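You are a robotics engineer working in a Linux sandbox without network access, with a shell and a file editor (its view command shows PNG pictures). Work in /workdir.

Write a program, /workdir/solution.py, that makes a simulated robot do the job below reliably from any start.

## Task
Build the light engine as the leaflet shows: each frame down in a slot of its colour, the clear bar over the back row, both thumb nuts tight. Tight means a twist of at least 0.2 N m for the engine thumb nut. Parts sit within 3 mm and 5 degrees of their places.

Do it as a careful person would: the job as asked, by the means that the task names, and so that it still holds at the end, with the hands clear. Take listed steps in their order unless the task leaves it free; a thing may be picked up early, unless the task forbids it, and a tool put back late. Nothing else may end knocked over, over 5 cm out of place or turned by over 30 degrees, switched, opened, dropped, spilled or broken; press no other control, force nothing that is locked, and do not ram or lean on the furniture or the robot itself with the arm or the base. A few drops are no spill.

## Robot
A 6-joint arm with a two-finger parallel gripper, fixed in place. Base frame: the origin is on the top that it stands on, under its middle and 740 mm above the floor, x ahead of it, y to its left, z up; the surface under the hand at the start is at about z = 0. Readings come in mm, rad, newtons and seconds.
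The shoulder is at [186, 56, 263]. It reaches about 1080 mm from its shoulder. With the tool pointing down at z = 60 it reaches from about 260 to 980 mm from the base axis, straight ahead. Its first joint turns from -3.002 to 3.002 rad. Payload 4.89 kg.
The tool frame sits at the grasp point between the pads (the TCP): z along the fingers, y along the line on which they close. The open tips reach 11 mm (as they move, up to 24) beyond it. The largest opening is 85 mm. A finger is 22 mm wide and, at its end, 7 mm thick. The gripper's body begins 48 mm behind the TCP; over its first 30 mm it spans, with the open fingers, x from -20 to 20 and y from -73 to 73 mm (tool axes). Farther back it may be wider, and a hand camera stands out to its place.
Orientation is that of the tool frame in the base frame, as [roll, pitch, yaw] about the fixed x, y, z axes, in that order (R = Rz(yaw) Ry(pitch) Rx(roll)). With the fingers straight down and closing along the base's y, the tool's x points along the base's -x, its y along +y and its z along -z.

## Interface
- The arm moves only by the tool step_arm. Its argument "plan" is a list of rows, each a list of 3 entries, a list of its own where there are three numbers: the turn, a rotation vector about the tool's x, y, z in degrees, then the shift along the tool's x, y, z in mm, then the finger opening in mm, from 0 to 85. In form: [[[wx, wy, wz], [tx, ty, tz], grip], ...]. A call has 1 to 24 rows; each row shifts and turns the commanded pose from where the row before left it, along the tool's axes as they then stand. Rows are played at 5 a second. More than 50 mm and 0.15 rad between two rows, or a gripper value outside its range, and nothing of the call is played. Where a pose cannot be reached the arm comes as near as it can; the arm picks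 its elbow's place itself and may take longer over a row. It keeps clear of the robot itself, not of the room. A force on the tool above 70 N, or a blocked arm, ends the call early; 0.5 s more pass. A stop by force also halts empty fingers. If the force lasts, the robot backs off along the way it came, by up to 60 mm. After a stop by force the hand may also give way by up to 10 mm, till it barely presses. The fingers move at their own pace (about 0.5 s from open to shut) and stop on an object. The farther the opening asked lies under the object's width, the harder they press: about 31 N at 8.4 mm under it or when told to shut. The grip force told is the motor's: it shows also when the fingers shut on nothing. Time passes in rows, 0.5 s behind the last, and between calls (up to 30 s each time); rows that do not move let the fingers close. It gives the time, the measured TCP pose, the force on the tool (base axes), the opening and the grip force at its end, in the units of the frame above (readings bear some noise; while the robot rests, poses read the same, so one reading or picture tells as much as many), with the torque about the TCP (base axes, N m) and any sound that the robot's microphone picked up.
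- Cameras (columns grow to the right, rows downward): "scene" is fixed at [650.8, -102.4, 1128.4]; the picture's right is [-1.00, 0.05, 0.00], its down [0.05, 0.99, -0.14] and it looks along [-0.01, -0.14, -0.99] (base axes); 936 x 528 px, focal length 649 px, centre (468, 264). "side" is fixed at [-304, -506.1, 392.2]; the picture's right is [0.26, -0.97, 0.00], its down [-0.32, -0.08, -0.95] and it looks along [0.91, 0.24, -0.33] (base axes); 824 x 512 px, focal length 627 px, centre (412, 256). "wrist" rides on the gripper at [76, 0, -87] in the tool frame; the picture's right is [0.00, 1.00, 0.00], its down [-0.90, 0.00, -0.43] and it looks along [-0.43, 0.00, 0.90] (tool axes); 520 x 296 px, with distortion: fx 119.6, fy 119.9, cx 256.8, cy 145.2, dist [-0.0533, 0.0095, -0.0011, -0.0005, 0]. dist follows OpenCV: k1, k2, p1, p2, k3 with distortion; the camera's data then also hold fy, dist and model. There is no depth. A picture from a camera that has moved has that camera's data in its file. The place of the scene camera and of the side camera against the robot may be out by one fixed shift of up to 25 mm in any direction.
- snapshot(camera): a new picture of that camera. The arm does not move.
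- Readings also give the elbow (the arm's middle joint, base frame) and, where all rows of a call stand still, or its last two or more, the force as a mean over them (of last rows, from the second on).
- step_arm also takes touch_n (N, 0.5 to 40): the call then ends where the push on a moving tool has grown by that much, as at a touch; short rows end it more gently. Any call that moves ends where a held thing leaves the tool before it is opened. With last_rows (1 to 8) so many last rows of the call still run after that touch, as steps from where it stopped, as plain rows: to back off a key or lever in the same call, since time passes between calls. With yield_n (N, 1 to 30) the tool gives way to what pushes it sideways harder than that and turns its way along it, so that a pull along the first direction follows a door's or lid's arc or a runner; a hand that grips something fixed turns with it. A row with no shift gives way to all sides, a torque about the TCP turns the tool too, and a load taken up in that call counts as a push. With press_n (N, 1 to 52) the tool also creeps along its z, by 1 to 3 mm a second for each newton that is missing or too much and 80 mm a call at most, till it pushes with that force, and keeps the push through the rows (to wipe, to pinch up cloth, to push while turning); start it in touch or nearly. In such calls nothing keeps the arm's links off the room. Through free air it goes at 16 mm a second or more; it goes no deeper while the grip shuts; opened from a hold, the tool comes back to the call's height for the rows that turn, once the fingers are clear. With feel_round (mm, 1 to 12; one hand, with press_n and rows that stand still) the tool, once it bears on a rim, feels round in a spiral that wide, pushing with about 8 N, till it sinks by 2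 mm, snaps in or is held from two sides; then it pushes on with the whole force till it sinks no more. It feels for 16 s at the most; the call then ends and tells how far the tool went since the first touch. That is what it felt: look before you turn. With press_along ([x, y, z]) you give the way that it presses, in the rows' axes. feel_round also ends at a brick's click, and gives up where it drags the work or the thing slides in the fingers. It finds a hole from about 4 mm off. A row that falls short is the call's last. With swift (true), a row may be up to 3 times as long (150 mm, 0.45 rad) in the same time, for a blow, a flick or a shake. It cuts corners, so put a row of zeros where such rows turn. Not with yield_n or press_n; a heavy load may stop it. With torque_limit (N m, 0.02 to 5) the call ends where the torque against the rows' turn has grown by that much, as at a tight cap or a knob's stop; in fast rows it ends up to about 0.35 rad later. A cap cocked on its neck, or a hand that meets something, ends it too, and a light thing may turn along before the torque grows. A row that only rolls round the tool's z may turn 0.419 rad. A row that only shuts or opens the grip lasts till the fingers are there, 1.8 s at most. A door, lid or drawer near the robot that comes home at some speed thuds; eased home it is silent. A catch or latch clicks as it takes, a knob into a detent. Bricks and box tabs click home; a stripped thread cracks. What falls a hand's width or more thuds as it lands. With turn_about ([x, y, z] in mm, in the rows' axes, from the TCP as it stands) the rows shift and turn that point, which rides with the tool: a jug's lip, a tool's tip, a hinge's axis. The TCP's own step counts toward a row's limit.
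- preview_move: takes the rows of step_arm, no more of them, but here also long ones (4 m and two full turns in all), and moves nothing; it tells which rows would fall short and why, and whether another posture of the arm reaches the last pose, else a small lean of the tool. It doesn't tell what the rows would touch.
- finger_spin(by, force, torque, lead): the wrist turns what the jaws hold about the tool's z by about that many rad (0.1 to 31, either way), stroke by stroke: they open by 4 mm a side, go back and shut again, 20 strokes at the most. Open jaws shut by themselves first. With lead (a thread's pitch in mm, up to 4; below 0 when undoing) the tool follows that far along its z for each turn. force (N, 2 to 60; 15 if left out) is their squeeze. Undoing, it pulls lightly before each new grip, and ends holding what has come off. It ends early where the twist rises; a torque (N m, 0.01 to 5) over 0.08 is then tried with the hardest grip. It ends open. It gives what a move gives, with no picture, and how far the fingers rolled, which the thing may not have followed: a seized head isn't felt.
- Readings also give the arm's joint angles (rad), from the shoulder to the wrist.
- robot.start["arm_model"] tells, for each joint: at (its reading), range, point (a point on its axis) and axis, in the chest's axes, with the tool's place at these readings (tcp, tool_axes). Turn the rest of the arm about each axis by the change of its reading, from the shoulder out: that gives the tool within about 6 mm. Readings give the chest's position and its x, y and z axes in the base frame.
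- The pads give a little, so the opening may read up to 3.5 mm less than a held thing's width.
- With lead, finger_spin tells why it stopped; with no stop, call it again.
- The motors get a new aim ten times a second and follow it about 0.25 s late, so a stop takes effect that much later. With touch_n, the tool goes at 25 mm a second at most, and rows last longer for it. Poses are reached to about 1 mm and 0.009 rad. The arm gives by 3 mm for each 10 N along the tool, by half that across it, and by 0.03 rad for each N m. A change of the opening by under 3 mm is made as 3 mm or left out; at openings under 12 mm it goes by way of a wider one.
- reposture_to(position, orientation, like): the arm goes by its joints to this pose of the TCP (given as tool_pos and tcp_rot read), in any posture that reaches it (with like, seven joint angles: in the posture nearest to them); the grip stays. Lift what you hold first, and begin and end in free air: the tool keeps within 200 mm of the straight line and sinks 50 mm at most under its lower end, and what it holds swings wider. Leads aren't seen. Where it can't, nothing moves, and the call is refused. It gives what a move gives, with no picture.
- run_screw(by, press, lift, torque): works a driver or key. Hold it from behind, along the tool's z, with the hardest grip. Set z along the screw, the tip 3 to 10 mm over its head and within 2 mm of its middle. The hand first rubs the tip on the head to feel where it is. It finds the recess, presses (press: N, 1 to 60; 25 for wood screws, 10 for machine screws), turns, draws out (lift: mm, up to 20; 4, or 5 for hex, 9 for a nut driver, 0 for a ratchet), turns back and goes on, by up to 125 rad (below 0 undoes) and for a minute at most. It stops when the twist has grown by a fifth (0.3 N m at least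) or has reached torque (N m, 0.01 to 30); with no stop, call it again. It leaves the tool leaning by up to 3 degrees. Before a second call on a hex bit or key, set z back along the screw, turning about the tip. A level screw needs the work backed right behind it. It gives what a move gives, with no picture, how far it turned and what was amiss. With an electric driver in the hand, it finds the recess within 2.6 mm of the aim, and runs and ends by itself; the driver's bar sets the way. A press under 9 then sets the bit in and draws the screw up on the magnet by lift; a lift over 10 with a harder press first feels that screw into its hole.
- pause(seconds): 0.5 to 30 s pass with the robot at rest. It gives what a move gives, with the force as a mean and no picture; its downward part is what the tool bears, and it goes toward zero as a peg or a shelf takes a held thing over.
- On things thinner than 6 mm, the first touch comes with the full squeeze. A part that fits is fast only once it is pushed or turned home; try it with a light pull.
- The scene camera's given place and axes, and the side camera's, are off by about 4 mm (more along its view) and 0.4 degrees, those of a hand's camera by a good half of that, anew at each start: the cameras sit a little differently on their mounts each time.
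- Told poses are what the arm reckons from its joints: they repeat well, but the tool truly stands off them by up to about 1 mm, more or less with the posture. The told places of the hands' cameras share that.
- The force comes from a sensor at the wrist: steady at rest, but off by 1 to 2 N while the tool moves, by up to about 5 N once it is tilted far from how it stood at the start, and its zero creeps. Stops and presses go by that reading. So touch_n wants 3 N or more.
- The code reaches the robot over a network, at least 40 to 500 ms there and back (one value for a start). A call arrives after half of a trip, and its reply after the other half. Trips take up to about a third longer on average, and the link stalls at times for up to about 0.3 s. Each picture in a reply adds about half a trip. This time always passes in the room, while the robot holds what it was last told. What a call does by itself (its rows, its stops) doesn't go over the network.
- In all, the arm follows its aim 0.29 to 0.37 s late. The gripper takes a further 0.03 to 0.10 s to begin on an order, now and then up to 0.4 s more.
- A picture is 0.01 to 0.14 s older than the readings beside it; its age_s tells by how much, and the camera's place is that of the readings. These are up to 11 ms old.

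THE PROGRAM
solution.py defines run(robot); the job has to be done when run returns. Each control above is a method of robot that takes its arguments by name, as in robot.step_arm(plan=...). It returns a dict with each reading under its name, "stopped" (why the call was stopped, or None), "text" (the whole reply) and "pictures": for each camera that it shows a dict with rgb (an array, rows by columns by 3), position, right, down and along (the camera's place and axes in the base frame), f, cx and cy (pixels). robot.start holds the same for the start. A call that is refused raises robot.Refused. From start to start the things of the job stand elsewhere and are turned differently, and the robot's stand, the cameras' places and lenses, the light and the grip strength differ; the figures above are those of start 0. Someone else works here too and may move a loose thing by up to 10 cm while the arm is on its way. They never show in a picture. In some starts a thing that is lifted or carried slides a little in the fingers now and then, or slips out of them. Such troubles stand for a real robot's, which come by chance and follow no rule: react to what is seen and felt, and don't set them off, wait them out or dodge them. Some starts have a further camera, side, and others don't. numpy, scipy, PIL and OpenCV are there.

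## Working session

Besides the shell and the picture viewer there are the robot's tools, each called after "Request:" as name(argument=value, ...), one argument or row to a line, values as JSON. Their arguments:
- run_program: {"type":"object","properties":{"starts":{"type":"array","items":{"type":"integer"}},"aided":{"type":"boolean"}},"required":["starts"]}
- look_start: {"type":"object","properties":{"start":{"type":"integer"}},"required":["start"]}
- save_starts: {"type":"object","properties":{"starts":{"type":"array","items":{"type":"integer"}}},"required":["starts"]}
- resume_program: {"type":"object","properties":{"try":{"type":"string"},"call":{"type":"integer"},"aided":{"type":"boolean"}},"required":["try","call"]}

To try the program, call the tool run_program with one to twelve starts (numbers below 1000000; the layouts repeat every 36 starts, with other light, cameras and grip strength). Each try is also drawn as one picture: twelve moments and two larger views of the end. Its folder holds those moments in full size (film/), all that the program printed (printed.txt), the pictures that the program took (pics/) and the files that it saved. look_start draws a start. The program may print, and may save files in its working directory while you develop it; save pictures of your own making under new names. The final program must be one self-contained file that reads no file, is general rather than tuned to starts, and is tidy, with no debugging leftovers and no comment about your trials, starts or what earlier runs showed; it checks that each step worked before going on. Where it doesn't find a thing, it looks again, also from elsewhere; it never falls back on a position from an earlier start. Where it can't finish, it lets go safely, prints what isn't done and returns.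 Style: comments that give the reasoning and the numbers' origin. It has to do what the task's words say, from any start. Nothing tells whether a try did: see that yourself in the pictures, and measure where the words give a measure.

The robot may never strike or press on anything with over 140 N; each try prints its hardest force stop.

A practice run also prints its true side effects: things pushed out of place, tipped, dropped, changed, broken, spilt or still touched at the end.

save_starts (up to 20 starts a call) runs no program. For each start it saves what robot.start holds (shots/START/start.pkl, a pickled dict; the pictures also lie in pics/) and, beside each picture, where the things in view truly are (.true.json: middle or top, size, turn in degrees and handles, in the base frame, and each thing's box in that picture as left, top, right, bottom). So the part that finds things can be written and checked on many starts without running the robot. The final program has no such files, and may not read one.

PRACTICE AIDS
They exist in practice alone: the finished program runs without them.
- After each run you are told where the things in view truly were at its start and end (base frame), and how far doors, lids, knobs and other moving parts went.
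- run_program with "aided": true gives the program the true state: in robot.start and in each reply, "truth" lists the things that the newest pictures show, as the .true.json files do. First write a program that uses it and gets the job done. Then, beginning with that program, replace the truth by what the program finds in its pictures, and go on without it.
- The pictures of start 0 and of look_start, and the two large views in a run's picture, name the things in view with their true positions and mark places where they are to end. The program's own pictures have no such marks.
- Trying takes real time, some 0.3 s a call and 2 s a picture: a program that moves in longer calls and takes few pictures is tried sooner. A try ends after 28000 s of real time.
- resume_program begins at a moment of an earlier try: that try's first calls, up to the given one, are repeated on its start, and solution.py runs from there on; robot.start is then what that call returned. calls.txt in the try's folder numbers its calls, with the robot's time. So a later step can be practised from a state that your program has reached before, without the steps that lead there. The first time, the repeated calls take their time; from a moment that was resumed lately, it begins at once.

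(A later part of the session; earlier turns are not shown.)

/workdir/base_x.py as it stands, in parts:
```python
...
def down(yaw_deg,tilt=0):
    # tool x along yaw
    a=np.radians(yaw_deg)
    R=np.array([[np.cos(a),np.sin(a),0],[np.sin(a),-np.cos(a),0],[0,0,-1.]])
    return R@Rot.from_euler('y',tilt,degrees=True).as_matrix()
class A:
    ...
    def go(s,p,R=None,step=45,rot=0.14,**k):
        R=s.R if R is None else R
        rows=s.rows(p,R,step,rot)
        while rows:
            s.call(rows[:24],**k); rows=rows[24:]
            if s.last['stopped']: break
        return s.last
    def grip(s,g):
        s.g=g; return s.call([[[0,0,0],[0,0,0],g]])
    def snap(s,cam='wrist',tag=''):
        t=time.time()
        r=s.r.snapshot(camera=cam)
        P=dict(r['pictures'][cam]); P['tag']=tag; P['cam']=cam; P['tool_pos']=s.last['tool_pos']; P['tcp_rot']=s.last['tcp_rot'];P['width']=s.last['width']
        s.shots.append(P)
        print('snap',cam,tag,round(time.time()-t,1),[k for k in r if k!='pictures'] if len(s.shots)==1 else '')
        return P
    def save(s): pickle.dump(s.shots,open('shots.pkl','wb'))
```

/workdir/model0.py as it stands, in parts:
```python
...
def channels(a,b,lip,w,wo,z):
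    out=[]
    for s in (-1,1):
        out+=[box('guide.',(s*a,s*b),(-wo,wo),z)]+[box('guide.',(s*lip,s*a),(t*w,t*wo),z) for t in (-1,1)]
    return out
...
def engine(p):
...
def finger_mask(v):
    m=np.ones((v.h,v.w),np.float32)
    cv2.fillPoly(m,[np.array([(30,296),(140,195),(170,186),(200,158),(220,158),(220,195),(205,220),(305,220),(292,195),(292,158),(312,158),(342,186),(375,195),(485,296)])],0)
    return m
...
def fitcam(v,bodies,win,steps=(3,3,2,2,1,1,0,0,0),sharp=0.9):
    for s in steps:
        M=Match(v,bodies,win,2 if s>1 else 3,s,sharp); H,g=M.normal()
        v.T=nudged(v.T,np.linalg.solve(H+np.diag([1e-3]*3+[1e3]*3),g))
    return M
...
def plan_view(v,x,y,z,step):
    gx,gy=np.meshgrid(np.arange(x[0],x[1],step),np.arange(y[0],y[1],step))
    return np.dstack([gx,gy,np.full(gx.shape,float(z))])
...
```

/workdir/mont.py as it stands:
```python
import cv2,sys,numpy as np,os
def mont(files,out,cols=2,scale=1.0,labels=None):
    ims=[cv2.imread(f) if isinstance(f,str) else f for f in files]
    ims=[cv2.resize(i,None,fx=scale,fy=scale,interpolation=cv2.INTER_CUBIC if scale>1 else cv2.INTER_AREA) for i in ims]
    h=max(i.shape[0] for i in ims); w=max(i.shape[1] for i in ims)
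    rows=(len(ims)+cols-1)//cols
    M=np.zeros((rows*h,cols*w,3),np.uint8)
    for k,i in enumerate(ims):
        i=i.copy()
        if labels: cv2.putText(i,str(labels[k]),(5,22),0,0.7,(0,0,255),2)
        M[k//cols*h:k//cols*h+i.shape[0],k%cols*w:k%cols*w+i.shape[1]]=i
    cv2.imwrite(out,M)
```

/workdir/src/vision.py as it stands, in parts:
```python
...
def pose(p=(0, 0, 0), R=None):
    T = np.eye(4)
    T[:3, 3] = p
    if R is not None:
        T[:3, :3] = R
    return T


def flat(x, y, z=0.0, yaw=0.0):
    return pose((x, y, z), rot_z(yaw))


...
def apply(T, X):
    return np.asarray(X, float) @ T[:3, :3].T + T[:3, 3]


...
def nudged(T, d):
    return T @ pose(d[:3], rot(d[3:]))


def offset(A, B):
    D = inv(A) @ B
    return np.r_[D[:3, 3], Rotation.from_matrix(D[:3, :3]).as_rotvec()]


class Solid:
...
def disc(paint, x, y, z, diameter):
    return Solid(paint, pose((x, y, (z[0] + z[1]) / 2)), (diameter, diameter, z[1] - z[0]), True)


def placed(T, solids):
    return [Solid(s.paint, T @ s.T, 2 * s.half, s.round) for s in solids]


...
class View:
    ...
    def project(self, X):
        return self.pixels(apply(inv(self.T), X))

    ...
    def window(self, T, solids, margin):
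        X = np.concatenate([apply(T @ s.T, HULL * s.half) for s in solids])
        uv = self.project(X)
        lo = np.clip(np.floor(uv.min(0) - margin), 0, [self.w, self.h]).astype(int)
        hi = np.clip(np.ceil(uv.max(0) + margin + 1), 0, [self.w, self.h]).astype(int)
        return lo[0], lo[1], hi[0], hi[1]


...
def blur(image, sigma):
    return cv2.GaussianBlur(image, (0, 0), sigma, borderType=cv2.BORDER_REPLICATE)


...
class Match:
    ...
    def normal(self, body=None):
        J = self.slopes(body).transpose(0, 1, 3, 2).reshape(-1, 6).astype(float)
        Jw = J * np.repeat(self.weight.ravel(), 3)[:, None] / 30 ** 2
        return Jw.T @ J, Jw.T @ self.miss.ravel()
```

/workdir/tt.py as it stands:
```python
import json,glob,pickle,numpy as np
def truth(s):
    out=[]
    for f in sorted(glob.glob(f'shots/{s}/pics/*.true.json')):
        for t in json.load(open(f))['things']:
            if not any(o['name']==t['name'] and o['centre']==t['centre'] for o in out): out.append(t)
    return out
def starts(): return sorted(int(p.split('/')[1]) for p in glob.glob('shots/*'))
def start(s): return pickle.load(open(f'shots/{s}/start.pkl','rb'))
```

```bash
cd /workdir; cat > t4.py <<'E'
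from shapefit import *
import pickle
from scipy.optimize import least_squares
p,views=pickle.load(open('fit1.pkl','rb'));E=engine(p)
S=pickle.load(open('runs/005_start12/shots.pkl','rb'));T=flat(501,-270)
S4=pickle.load(open('runs/004_start12/shots.pkl','rb'))
obs=[]
for P in [S[i] for i in (0,1,2,3,4,5,6,7,8,18)]+[S4[i] for i in (1,2,3,4,5,6,7,8)]:
    v=View(P);v.valid=finger_mask(v);T0=v.T.copy();M=fitcam(v,[(T,E)],v.window(T,E,4),(2,2,1,1,0,0,0,0))
    H,g=M.normal();obs.append((T0,inv(T)@v.T,H))
    tool=pose(P['tool_pos'],Rotation.from_euler('xyz',P['tcp_rot']).as_matrix())
pickle.dump(obs,open('obs.pkl','wb'))
print((inv(tool)@T0).round(4))
def res(x,ret=False):
    out=[]
    for T0,C,H in obs:
        C=C.copy();C[:3,3]*=x[12]
        d=offset(nudged(T,x[6:12])@C,nudged(T0,x[:6]))
        cov=np.linalg.inv(H)*1.0+np.diag([0.15**2]*3+[0.0005**2]*3)
        if ret:
            W=nudged(T0,x[:6])@inv(C); print(np.round(offset(nudged(T,x[6:12]),W)*[1,1,1,57.3,57.3,57.3],2),np.sqrt(np.diag(np.linalg.inv(H)))[:3].round(2))
        out.append(np.linalg.cholesky(np.linalg.inv(cov)).T@d)
    return np.r_[np.concatenate(out),x[:3]/3,x[3:6]/0.006]
r=least_squares(res,np.r_[np.zeros(12),1.],x_scale=[1,1,1,.01,.01,.01]*2+[.01]);print(r.x.round(4),r.cost);res(r.x,True)
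print(np.sqrt(np.diag(np.linalg.inv(r.jac.T@r.jac))).round(4))
E
python3 t4.py
```

```text
[[ 1.90000e-03 -9.02400e-01 -4.30900e-01  7.60539e+01]
 [ 1.00000e+00  2.70000e-03 -1.30000e-03  5.16200e-01]
 [ 2.30000e-03 -4.30900e-01  9.02400e-01 -8.73058e+01]
 [ 0.00000e+00  0.00000e+00  0.00000e+00  1.00000e+00]]
[ 3.7633e+00 -5.4150e-01 -1.7798e+00 -8.0000e-03 -7.2000e-03  4.8000e-03
 -1.4588e+00 -1.6640e-01  1.9801e+00  5.8000e-03  2.8000e-03  6.0000e-04
  9.9580e-01] 343.85437370781256
[ 0.12  0.13  0.19 -0.02 -0.2  -0.09] [0.03 0.06 0.04]
[-0.2  -0.14  0.06  0.01  0.06  0.13] [0.04 0.06 0.03]
[ 0.07 -0.17  0.34  0.03  0.06  0.22] [0.04 0.06 0.02]
[ 0.08 -0.16  0.36  0.02 -0.01  0.13] [0.04 0.06 0.03]
[ 0.   -0.16  0.54  0.11 -0.09  0.04] [0.04 0.05 0.04]
[-0.09  0.04  0.03  0.01  0.07 -0.02] [0.04 0.06 0.05]
[-0.09  0.16  0.23  0.08  0.04 -0.02] [0.04 0.06 0.03]
[-0.23  0.13  0.04  0.03  0.02 -0.07] [0.03 0.05 0.03]
[-0.12  0.19  0.1  -0.01 -0.14 -0.06] [0.03 0.05 0.04]
[ 0.77  0.27 -0.13  0.15 -0.16  0.04] [0.37 0.55 0.35]
[-0.35 -0.26 -0.11 -0.25  0.43 -0.02] [0.86 0.53 0.33]
[ 0.54 -0.74  1.    0.58  0.68  0.35] [0.8  1.21 0.24]
[-0.24 -0.13  0.1  -0.2   0.29 -0.05] [0.27 0.37 0.24]
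[-0.22  0.14 -0.4  -0.32  0.1  -0.08] [0.24 0.35 0.24]
[-0.31 -0.26 -0.87 -0.22  0.13 -0.05] [0.17 0.29 0.24]
[-0.2   0.29 -0.37  0.2  -0.13 -0.04] [0.08 0.14 0.09]
[-0.09 -0.06  0.1  -0.36  0.18  0.05] [0.11 0.16 0.05]
[-0.14 -0.11 -0.03  0.02  0.06 -0.04] [0.08 0.13 0.08]
[0.1713 0.2137 0.222  0.0005 0.0003 0.0004 0.1576 0.1374 0.2511 0.0005
 0.0003 0.0004 0.0003]
```

```bash
cd /workdir; cat > t5.py <<'E'
from shapefit import *
from tt import *
import pickle
p,views=pickle.load(open('fit1.pkl','rb'));E=engine(p)
ES=pickle.load(open('eng_scene.pkl','rb'))
acc=[]
for s in starts():
    v=View(start(s)['pictures']['scene']);T,v.T=ES[s]
    fitcam(v,[(T,E)],v.window(T,E,4),(0,0),0.6)
    X=plan_view(v,(-190,190),(-110,115),10,0.25)[::-1]
    uv=v.project(apply(T,X)).astype(np.float32)
    im=cv2.remap(v.rgb,uv[...,0],uv[...,1],cv2.INTER_CUBIC);acc.append(im*120/im.mean())
im=np.median(acc,0);im=im+1.0*(im-blur(im.astype(np.float32),5))
cv2.imwrite('v/a.png',np.clip(im,0,255)[:,:,::-1])
E
python3 t5.py
cat base_x.py > solution.py; cat >> solution.py <<'E'
def run(robot):
    a=A(robot)
    CAM=np.array([76,0,-87.])
    def view(c,yaw,tilt,tag,up=130):
        R=down(yaw,tilt); p=np.array(c,float)-R@CAM
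        if up:
            a.go([a.p[0],a.p[1],max(up,a.p[2])]); a.go([p[0],p[1],max(up,p[2])],R)
        a.go(p,R,touch_n=6) if up else a.go(p,R)
        a.snap(tag=tag)
    a.go([456,-400,300]); a.grip(85)
    a.go([500,-300,200],down(270))
    for x in (500,540,600,700):
        view([x,-215,175],270,-12,'leaf',up=150)
    a.go([600,-300,150],down(270))
    for yaw in (270,180,90,0):
        if yaw==0: yaw=5
        a.go([500,-290,95],down(yaw)); a.snap(tag='cal')
    a.go([500,-400,150],down(90))
    view([765,-400,115],90,-20,'fan')
    view([902,-190,105],90,-22,'lens')
    view([830,-254,105],180,-22,'lens')
    view([700,-470,105],180,-22,'fan')
    view([685,-402,110],180,-22,'rack')
    view([435,-490,80],180,-22,'bar')
    for yaw in (217,127,37):
        c=np.array([146,-485])+50*np.array([np.cos(np.radians(yaw)),np.sin(np.radians(yaw))])
        view([c[0],c[1],85],yaw,-25,'prism')
    a.go([a.p[0],a.p[1],150]);a.go([400,-450,150],down(127))
    a.go([700,-500,130],down(180))
    for yaw,g in ((180,85),(225,85),(270,85),(270,14),(180,14),(135,14),(90,14),(45,36)):
        a.g=g;a.go([800,-560,90],down(yaw));a.grip(g);a.snap('side',tag='hand');a.snap(tag='hand')
    a.save()
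E
```

```text
[ WARN:0@15.165] global loadsave.cpp:1063 imwrite_ Unsupported depth image for selected encoder is fallbacked to CV_8U.
```

View /workdir/v/a.png

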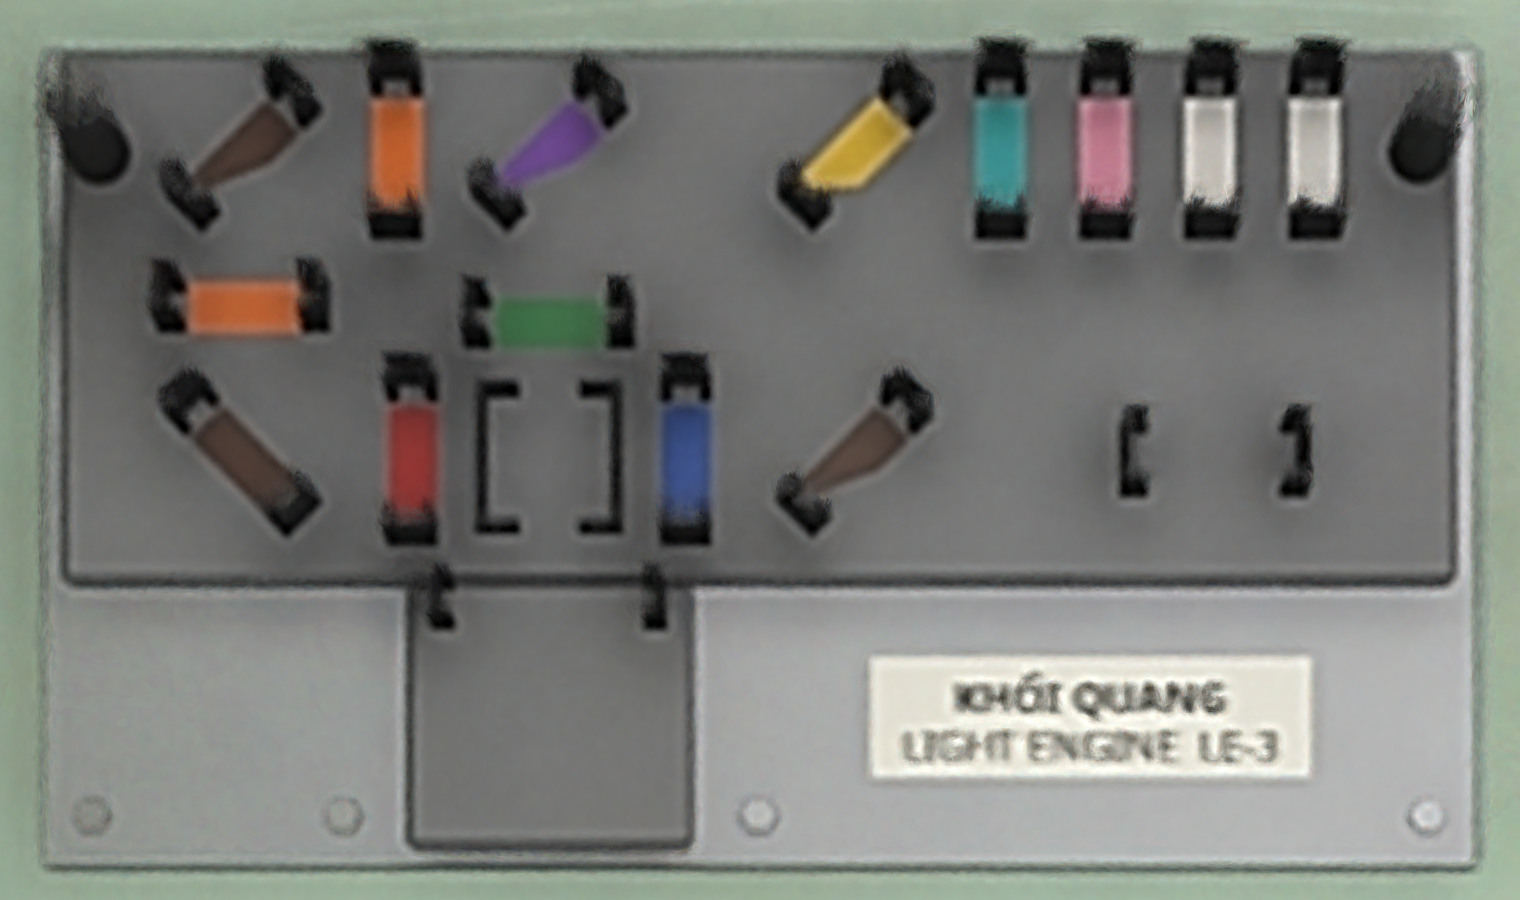

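Request:
run_program(
  starts=[12],
)

```text
start 12: the program ran to its end; ended at 185 s after 100 calls; force stops 0; side effects: none; picture: runs/007_start12/film.png
truly, at the start (base frame, mm): relay lens middle [247.0, -410.0, 26.0], turned 20.0 degrees; red picture panel middle [235.0, -376.0, 31.0], turned 20.0 degrees; fold mirror middle [223.0, -342.0, 26.0], turned 20.0 degrees; purple dichroic mirror middle [211.0, -308.0, 26.0], turned 20.0 degrees; fold mirror middle [199.0, -274.0, 26.0], turned 20.0 degrees; relay lens middle [187.0, -240.0, 26.0], turned 20.0 degrees; green picture panel middle [175.0, -206.0, 31.0], turned 20.0 degrees; lens array middle [749.0, -402.0, 26.0], turned 1.0 degrees; fold mirror middle [748.0, -366.0, 26.0], turned 1.0 degrees; blue picture panel middle [748.0, -330.0, 31.0], turned 1.0 degrees; polarising plate middle [747.0, -294.0, 26.0], turned 1.0 degrees; yellow dichroic mirror middle [746.0, -258.0, 26.0], turned 1.0 degrees; lens array middle [745.0, -222.0, 26.0], turned 1.0 degrees; condenser lens middle [744.0, -186.0, 26.0], turned 1.0 degrees; combining prism middle [146.0, -485.0, 17.0], turned 37.0 degrees; flanged zoom lens middle [902.0, -254.0, 24.0], turned 91.0 degrees
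truly, at the end (base frame, mm): relay lens middle [247.0, -410.0, 26.0], turned 20.0 degrees; red picture panel middle [235.0, -376.0, 31.0], turned 20.0 degrees; fold mirror middle [223.0, -342.0, 26.0], turned 20.0 degrees; purple dichroic mirror middle [211.0, -308.0, 26.0], turned 20.0 degrees; fold mirror middle [199.0, -274.0, 26.0], turned 20.0 degrees; relay lens middle [187.0, -240.0, 26.0], turned 20.0 degrees; green picture panel middle [175.0, -206.0, 31.0], turned 20.0 degrees; lens array middle [749.0, -402.0, 26.0], turned 1.0 degrees; fold mirror middle [748.0, -366.0, 26.0], turned 1.0 degrees; blue picture panel middle [748.0, -330.0, 31.0], turned 1.0 degrees; polarising plate middle [747.0, -294.0, 26.0], turned 1.0 degrees; yellow dichroic mirror middle [746.0, -258.0, 26.0], turned 1.0 degrees; lens array middle [745.0, -222.0, 26.0], turned 1.0 degrees; condenser lens middle [744.0, -186.0, 26.0], turned 1.0 degrees; combining prism middle [146.0, -485.0, 17.0], turned 37.0 degrees; flanged zoom lens middle [902.0, -254.0, 24.0], turned 91.0 degrees
58.7, 88.9] rot [-3.141, 0.007, 3.138] F [0.3, 0.7, 0.2] T [-0.1, 0.04, 0.01] w 85.3 0.1 stop None [] 1.4
step 1 {} t 148.4 p [797.8, -558.9, 89.8] rot [-3.141, 0.009, 3.138] F [0.4, 0.4, 0.4] T [-0.07, 0.06, -0.01] w 85.3 0.0 stop None [] 0.9
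snap side hand 0.8 
snap wrist hand 0.7 
step 6 {} t 150.9 p [797.8, -558.9, 89.8] rot [-3.141, 0.009, 3.138] F [0.5, 0.5, 0.6] T [-0.09, 0.06, 0.0] w 85.3 0.0 stop None [] 1.0
step 1 {} t 152.2 p [797.8, -558.9, 89.8] rot [-3.141, 0.009, 3.138] F [0.4, 0.7, 0.4] T [-0.12, 0.06, -0.01] w 85.3 0.1 stop None [] 0.9
snap side hand 0.8 
snap wrist hand 0.8 
step 12 {} t 156.7 p [797.6, -558.9, 89.9] rot [-3.134, -0.002, -1.765] F [0.4, 0.2, 0.1] T [-0.03, 0.06, -0.01] w 85.3 0.1 stop None [] 2.2
step 1 {} t 158.0 p [797.6, -558.9, 89.9] rot [-3.135, -0.002, -1.766] F [0.5, 0.2, 0.1] T [-0.02, 0.06, 0.0] w 85.3 0.2 stop None [] 0.8
snap side hand 0.8 
snap wrist hand 0.7 
step 2 {} t 160.8 p [798.3, -558.3, 89.5] rot [-3.133, -0.002, -1.569] F [-0.1, 0.5, 0.1] T [-0.09, -0.03, -0.01] w 14.0 0.1 stop None [] 1.2
step 1 {} t 162.3 p [798.3, -558.3, 89.6] rot [-3.133, -0.002, -1.571] F [-0.1, 0.6, 0.2] T [-0.11, -0.03, 0.0] w 14.0 0.1 stop None [] 0.9
snap side hand 0.9 
snap wrist hand 0.8 
step 12 {} t 164.9 p [798.3, -558.3, 89.5] rot [-3.133, -0.002, -1.571] F [0.0, 0.7, 0.1] T [-0.12, -0.03, 0.0] w 14.0 0.1 stop None [] 1.0
step 1 {} t 166.2 p [798.3, -558.3, 89.5] rot [-3.133, -0.002, -1.571] F [0.1, 0.8, 0.0] T [-0.13, 0.0, -0.01] w 14.0 0.0 stop None [] 0.7
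snap side hand 0.8 
snap wrist hand 0.7 
step 17 {} t 172.1 p [797.8, -558.2, 88.7] rot [-3.138, 0.005, 2.358] F [0.2, 0.1, 0.8] T [-0.02, 0.02, 0.0] w 14.0 0.1 stop None [] 2.9
step 1 {} t 173.5 p [797.8, -558.2, 88.8] rot [-3.138, 0.005, 2.36] F [0.2, -0.1, 0.9] T [0.02, 0.01, 0.0] w 14.0 0.0 stop None [] 1.1
snap side hand 0.8 
snap wrist hand 0.7 
step 6 {} t 176.0 p [797.8, -558.2, 88.8] rot [-3.138, 0.005, 2.36] F [0.3, -0.1, 0.7] T [0.01, 0.03, 0.0] w 14.0 0.1 stop None [] 0.8
step 1 {} t 177.3 p [797.8, -558.2, 88.8] rot [-3.138, 0.005, 2.36] F [0.4, 0.2, 0.6] T [-0.02, 0.05, 0.0] w 14.0 0.1 stop None [] 0.7
snap side hand 0.9 
snap wrist hand 0.9 
step 12 {} t 182.3 p [798.1, -558.8, 90.0] rot [3.133, -0.002, 0.782] F [0.5, 0.5, 0.2] T [-0.07, 0.07, 0.0] w 36.0 0.0 stop None [] 2.2
step 1 {} t 183.8 p [798.1, -558.8, 90.2] rot [3.133, -0.002, 0.783] F [0.3, 0.8, 0.0] T [-0.1, 0.04, 0.0] w 36.0 0.1 stop None [] 1.1
snap side hand 0.9 
snap wrist hand 0.9
```

```bash
cd /workdir; python3 -c "
from mont import *
import pickle
S=pickle.load(open('runs/007_start12/shots.pkl','rb'))
print([(i,s['tag']) for i,s in enumerate(S)])
g=lambda im:(255*(im/255.)**0.6).astype(np.uint8)
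ims=[g(S[i]['rgb'][50:170,180:340,::-1]) for i in (8,11,9,10,12,13,14,15,16)]
mont(ims,'v/m0.png',3,3.9,(8,11,9,10,12,13,14,15,16))
ims=[g(S[i]['rgb'][100:230,160:360,::-1][::-1,::-1]) for i in (0,1,2,3)]
mont(ims,'v/m1.png',2,4,range(4))
"
```

```text
[(0, 'leaf'), (1, 'leaf'), (2, 'leaf'), (3, 'leaf'), (4, 'cal'), (5, 'cal'), (6, 'cal'), (7, 'cal'), (8, 'fan'), (9, 'lens'), (10, 'lens'), (11, 'fan'), (12, 'rack'), (13, 'bar'), (14, 'prism'), (15, 'prism'), (16, 'prism'), (17, 'hand'), (18, 'hand'), (19, 'hand'), (20, 'hand'), (21, 'hand'), (22, 'hand'), (23, 'hand'), (24, 'hand'), (25, 'hand'), (26, 'hand'), (27, 'hand'), (28, 'hand'), (29, 'hand'), (30, 'hand'), (31, 'hand'), (32, 'hand')]
```

View /workdir/v/m0.png

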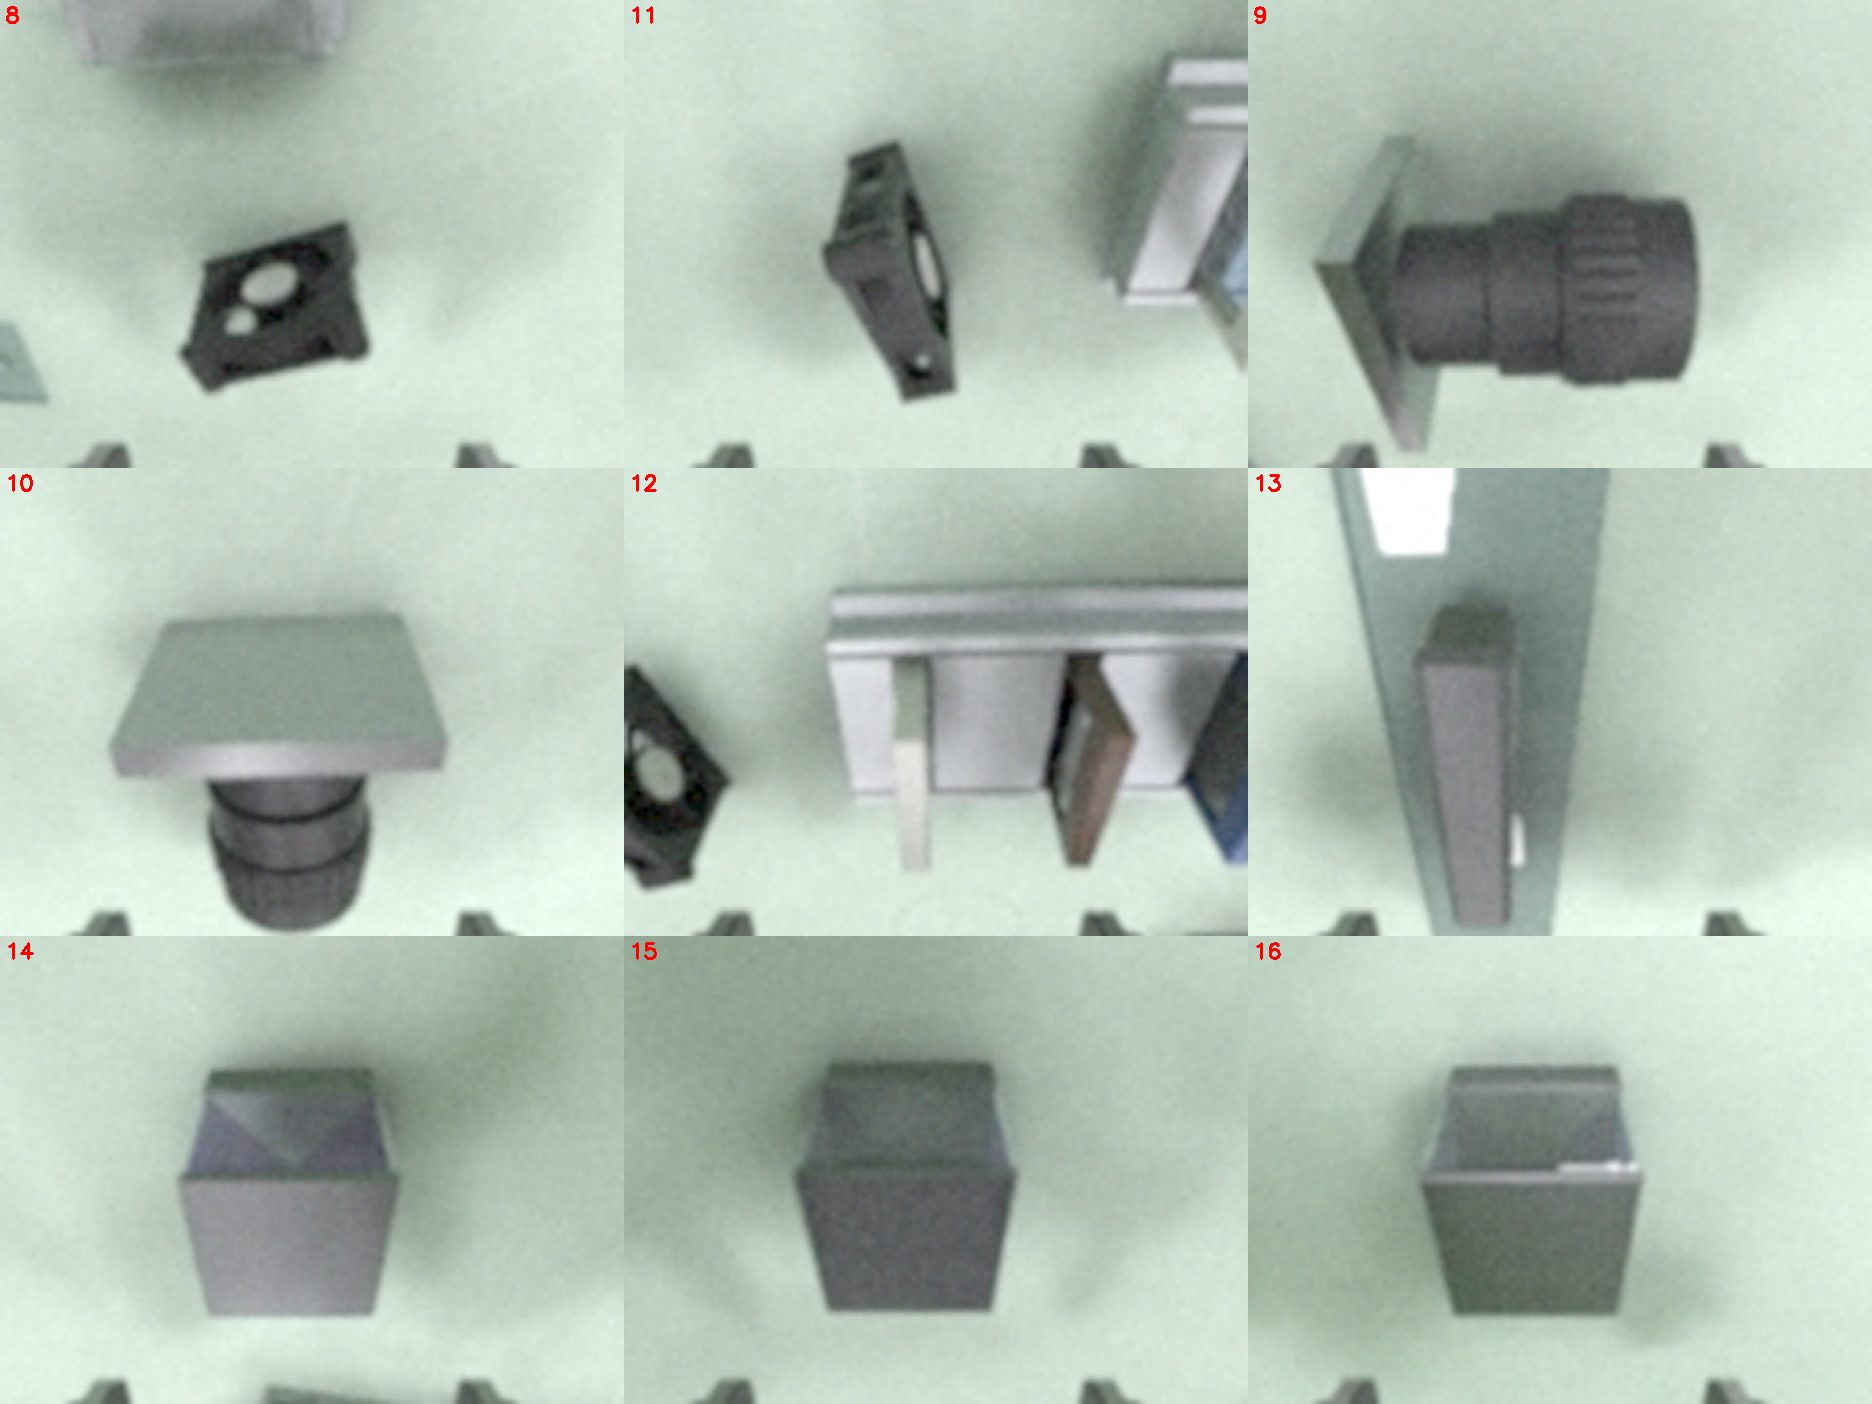

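```bash
cd /workdir; python3 -c "
from mont import *
import pickle
S=pickle.load(open('runs/007_start12/shots.pkl','rb'))
g=lambda im:(255*(im/255.)**0.6).astype(np.uint8)
ims=[g(S[i]['rgb'][90:200,170:345,::-1][::-1,::-1]) for i in (1,2)]
ims=[cv2.resize(i,None,fx=4.5,fy=4.5,interpolation=cv2.INTER_CUBIC) for i in ims]
ims+=[cv2.resize(g(S[i]['rgb'][120:420,130:600,::-1]),None,fx=1.65,fy=1.65,interpolation=cv2.INTER_CUBIC) for i in (17,23)]
mont(ims,'v/m1.png',2,1,range(4))
"
```

```text
(no output)
```

View /workdir/v/m1.png

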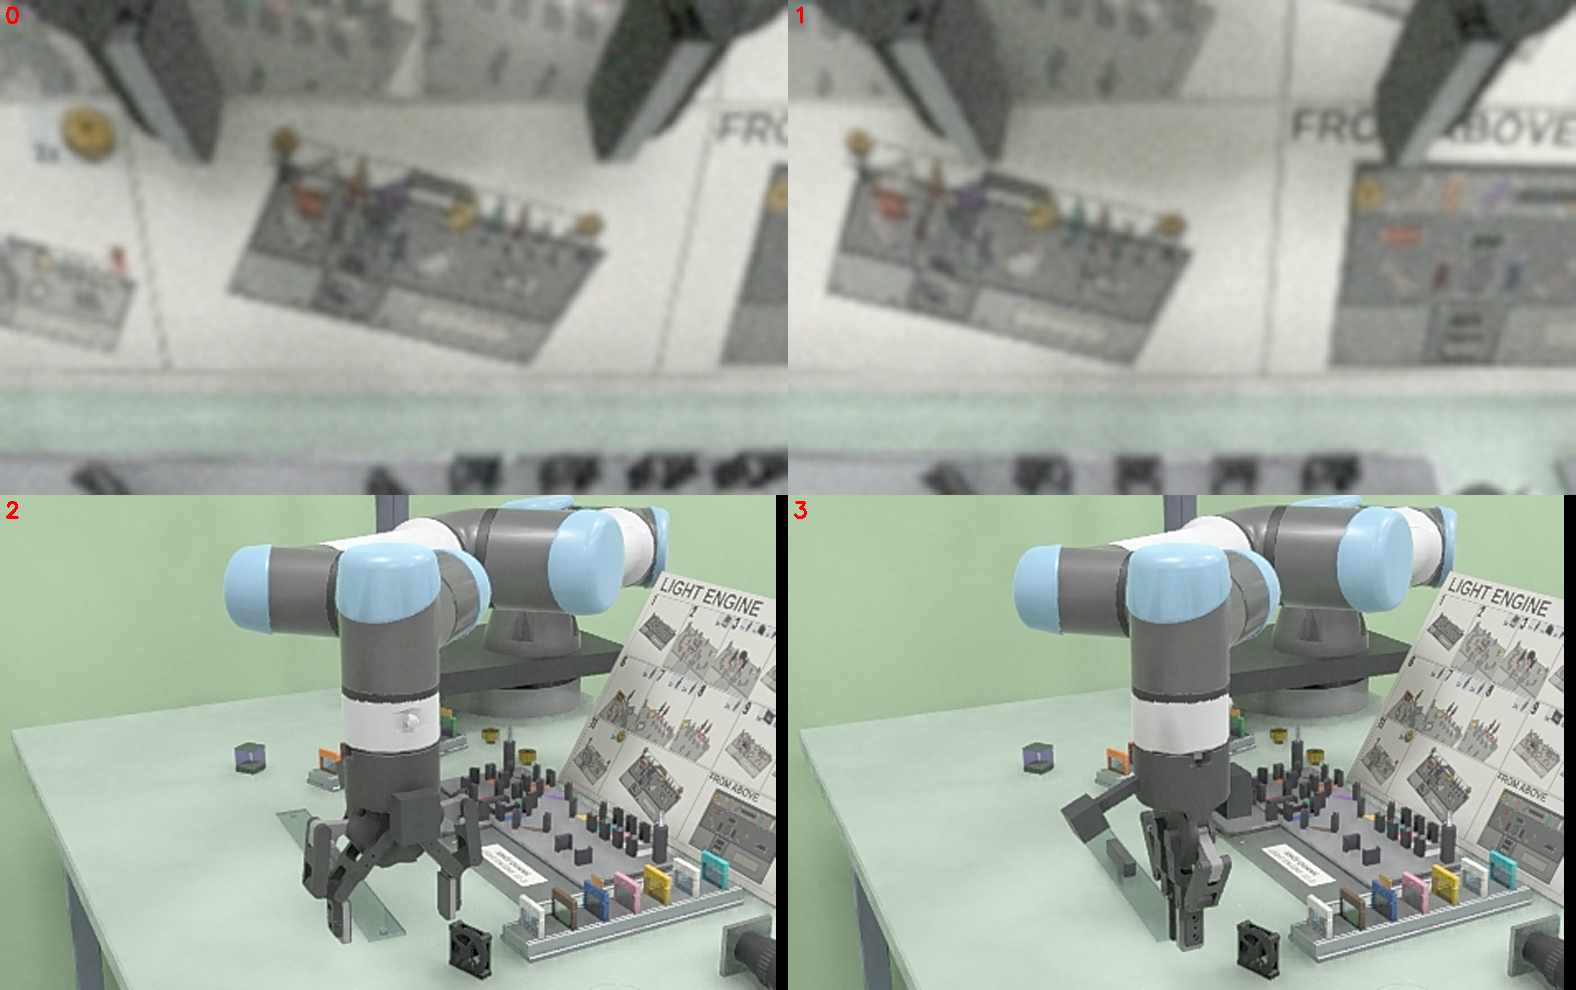

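```bash
cd /workdir; cat > model1.py <<'E'
from shapefit import *
EP=dict(px=178.,py0=-100.,py1=102.,pz=3.5,dx=174.,dy0=-30.,dy1=100.,dz=10.,lx0=-88.,lx1=-16.,ly0=-96.,
 tx0=28.,tx1=138.,ty0=-77.5,ty1=-47.,postd=15.,postz=50.5,studd=5.,studz=69.,rowg=34.,side=34.,
 gin=19.,gout=21.3,glip=14.6,gw=3.7,gwo=6.1,gz=31.,pl=13.8,pw=6.1,
 fx=113.,fy=0.,fin=21.,fout=23.3,flip=16.7,fw=6.7,fwo=9.,fz=28.,qin=15.8,qout=18.4,qlip=7.7,qz=18.,
 ly=-36.,lin=27.,lout=29.6,llip=23.3,lw=3.5,lwo=6.2,lz=31.,post=164.,x1=60.,pitch=26.)
def slots1(g):
    return [('red',-52-g.side,0,90),('green',-52,g.rowg,0),('blue',-52+g.side,0,90),('brown',-128,76,45),('brown',-128,0,-45),('brown',24,0,45),
      ('yellow',24,76,45),('purple',-52,76,45),('orange',-128,38,0),('orange',-90,76,90)]+[(c,g.x1+g.pitch*i,76,90) for i,c in enumerate(['teal','pink','white','white'])]
def engine1(p):
    g=type('o',(),p)
    S=[box('plate',(-g.px,g.px),(g.py0,g.py1),(0,g.pz)),box('deck',(-g.dx,g.dx),(g.dy0,g.dy1),(g.pz,g.dz)),box('deck',(g.lx0,g.lx1),(g.ly0,g.dy0),(g.pz,g.dz)),box('label.',(g.tx0,g.tx1),(g.ty0,g.ty1),(0,g.pz+.2))]
    for c,x,y,a in slots1(g):
        Q=channels(g.gin,g.gout,g.glip,g.gw,g.gwo,(g.dz,g.gz))
        if a==45:
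            Q+=[box(c+'.',(0,g.pl),(-g.pw,g.pw),(5,g.dz+.1))]+[Solid(c+'.',flat(-7,s*1.2,7.5,s*14),(15,6,5.2)) for s in (-1,1)]
        else: Q+=[box(c+'.',(-g.pl,g.pl),(-g.pw,g.pw),(5,g.dz+.1))]
        S+=placed(flat(x,y,0,a),Q)
    S+=placed(flat(g.fx,g.fy),channels(g.fin,g.fout,g.flip,g.fw,g.fwo,(g.dz,g.fz)))
    S+=placed(flat(-52,0),channels(g.qin,g.qout,g.qlip,g.qin,g.qout,(g.dz,g.qz)))
    S+=placed(flat(-52,g.ly),channels(g.lin,g.lout,g.llip,g.lw,g.lwo,(g.dz,g.lz)))
    for x in (-g.post,g.post): S+=[disc('guide.',x,76,(g.dz,g.postz),g.postd),disc('stud',x,76,(g.postz,g.studz),g.studd)]
    return S
import pickle
from scipy.optimize import least_squares
def load12():
    return [pickle.load(open(f'runs/00{k}_start12/shots.pkl','rb')) for k in (4,5,7)]
def calib(obs,T,free=(0,1,2,5),verbose=True):
    free=list(free)
    def un(x):
        d=np.zeros(6);d[free]=x[6:];return d
    def res(x,ret=False):
        out=[]
        for T0,C,H in obs:
            d=offset(nudged(T,un(x))@C,nudged(T0,x[:6]))
            cov=np.linalg.inv(H)*9+np.diag([0.2**2]*3+[0.0007**2]*3)
            if ret:
                W=nudged(T0,x[:6])@inv(C); print(np.round(offset(nudged(T,un(x)),W)*[1,1,1,57.3,57.3,57.3],2))
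            out.append(np.linalg.cholesky(np.linalg.inv(cov)).T@d)
        return np.r_[np.concatenate(out),x[:3]/3,x[3:6]/0.006]
    r=least_squares(res,np.zeros(6+len(free)),x_scale='jac');print(r.x.round(4),round(r.cost,1))
    if verbose: res(r.x,True)
    return r.x[:6],nudged(T,un(r.x))
E
cat > t6.py <<'E'
from model1 import *
S4,S5,S7=load12();E=engine1(EP);T=flat(499,-270)
for gam in (1,1.5,2.2):
  obs=[];e=[]
  for P in [S5[i] for i in (1,3,5,6,7,8)]+[S4[i] for i in (6,7,8)]+[S7[i] for i in (4,5,6,7)]:
    v=View(P);v.rgb=(255*(v.rgb/255)**gam).astype(np.float32);v.valid=finger_mask(v);T0=v.T.copy();M=fitcam(v,[(T,E)],v.window(T,E,4),(3,2,2,1,1,0,0,0))
    H,g=M.normal();obs.append((T0,inv(T)@v.T,H))
  x,T1=calib(obs,T,verbose=gam!=1.5)
  if gam==1: pickle.dump((x,T1),open('cal12.pkl','wb'))
E
python3 t6.py
```

```text
[ 3.4761e+00  1.4700e-01 -1.8363e+00 -4.6000e-03 -8.2000e-03  3.8000e-03
  4.5350e-01 -2.8820e-01  2.1356e+00  2.0000e-04] 93.3
[-0.15 -0.01  0.01  0.1   0.03  0.08]
[ 0.13 -0.21  0.31  0.06 -0.01  0.12]
[-0.06  0.08 -0.01 -0.01  0.13  0.06]
[-0.05  0.14  0.32  0.14  0.06  0.  ]
[-0.14  0.19  0.04  0.12 -0.   -0.06]
[ 0.03  0.29  0.15  0.13 -0.1  -0.07]
[-0.1   0.27 -0.38  0.24 -0.09 -0.05]
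[-0.01 -0.13 -0.01 -0.16  0.15  0.07]
[-0.03 -0.31 -0.08  0.12  0.02 -0.01]
[ 0.33 -0.13 -0.23 -0.15  0.16  0.21]
[-0.42 -0.11 -0.49 -0.01  0.42 -0.05]
[-0.08  0.62 -0.45  0.66  0.2  -0.02]
[-0.21  0.42 -0.63  0.69 -0.01 -0.16]
[ 3.4883e+00  1.9690e-01 -1.7886e+00 -4.4000e-03 -8.3000e-03  3.4000e-03
  4.7830e-01 -2.9970e-01  2.1473e+00  8.0000e-04] 110.8
[ 3.4621e+00  3.0130e-01 -1.7516e+00 -4.1000e-03 -8.6000e-03  3.0000e-03
  4.7280e-01 -2.8850e-01  2.3015e+00  1.4000e-03] 138.7
[-0.28  0.02 -0.11  0.14  0.08  0.18]
[ 0.19 -0.26  0.13  0.1  -0.    0.11]
[ 0.17  0.08 -0.2  -0.    0.12  0.01]
[ 0.05  0.26  0.12  0.26 -0.04 -0.01]
[-0.1   0.32  0.12  0.14  0.04 -0.08]
[-0.9   0.34  0.97  0.23  0.16 -0.13]
[-0.26  0.32 -0.03  0.22 -0.01 -0.07]
[ 0.26 -0.17 -0.14 -0.28  0.25  0.13]
[ 0.2  -0.37 -0.28  0.11  0.03  0.02]
[ 0.46 -0.3  -0.52 -0.31  0.23  0.3 ]
[-0.42 -0.43 -0.4  -0.07  0.52 -0.13]
[-0.07  0.73 -0.6   0.75  0.28 -0.04]
[-0.16  0.15 -0.33  0.54 -0.13 -0.12]
```

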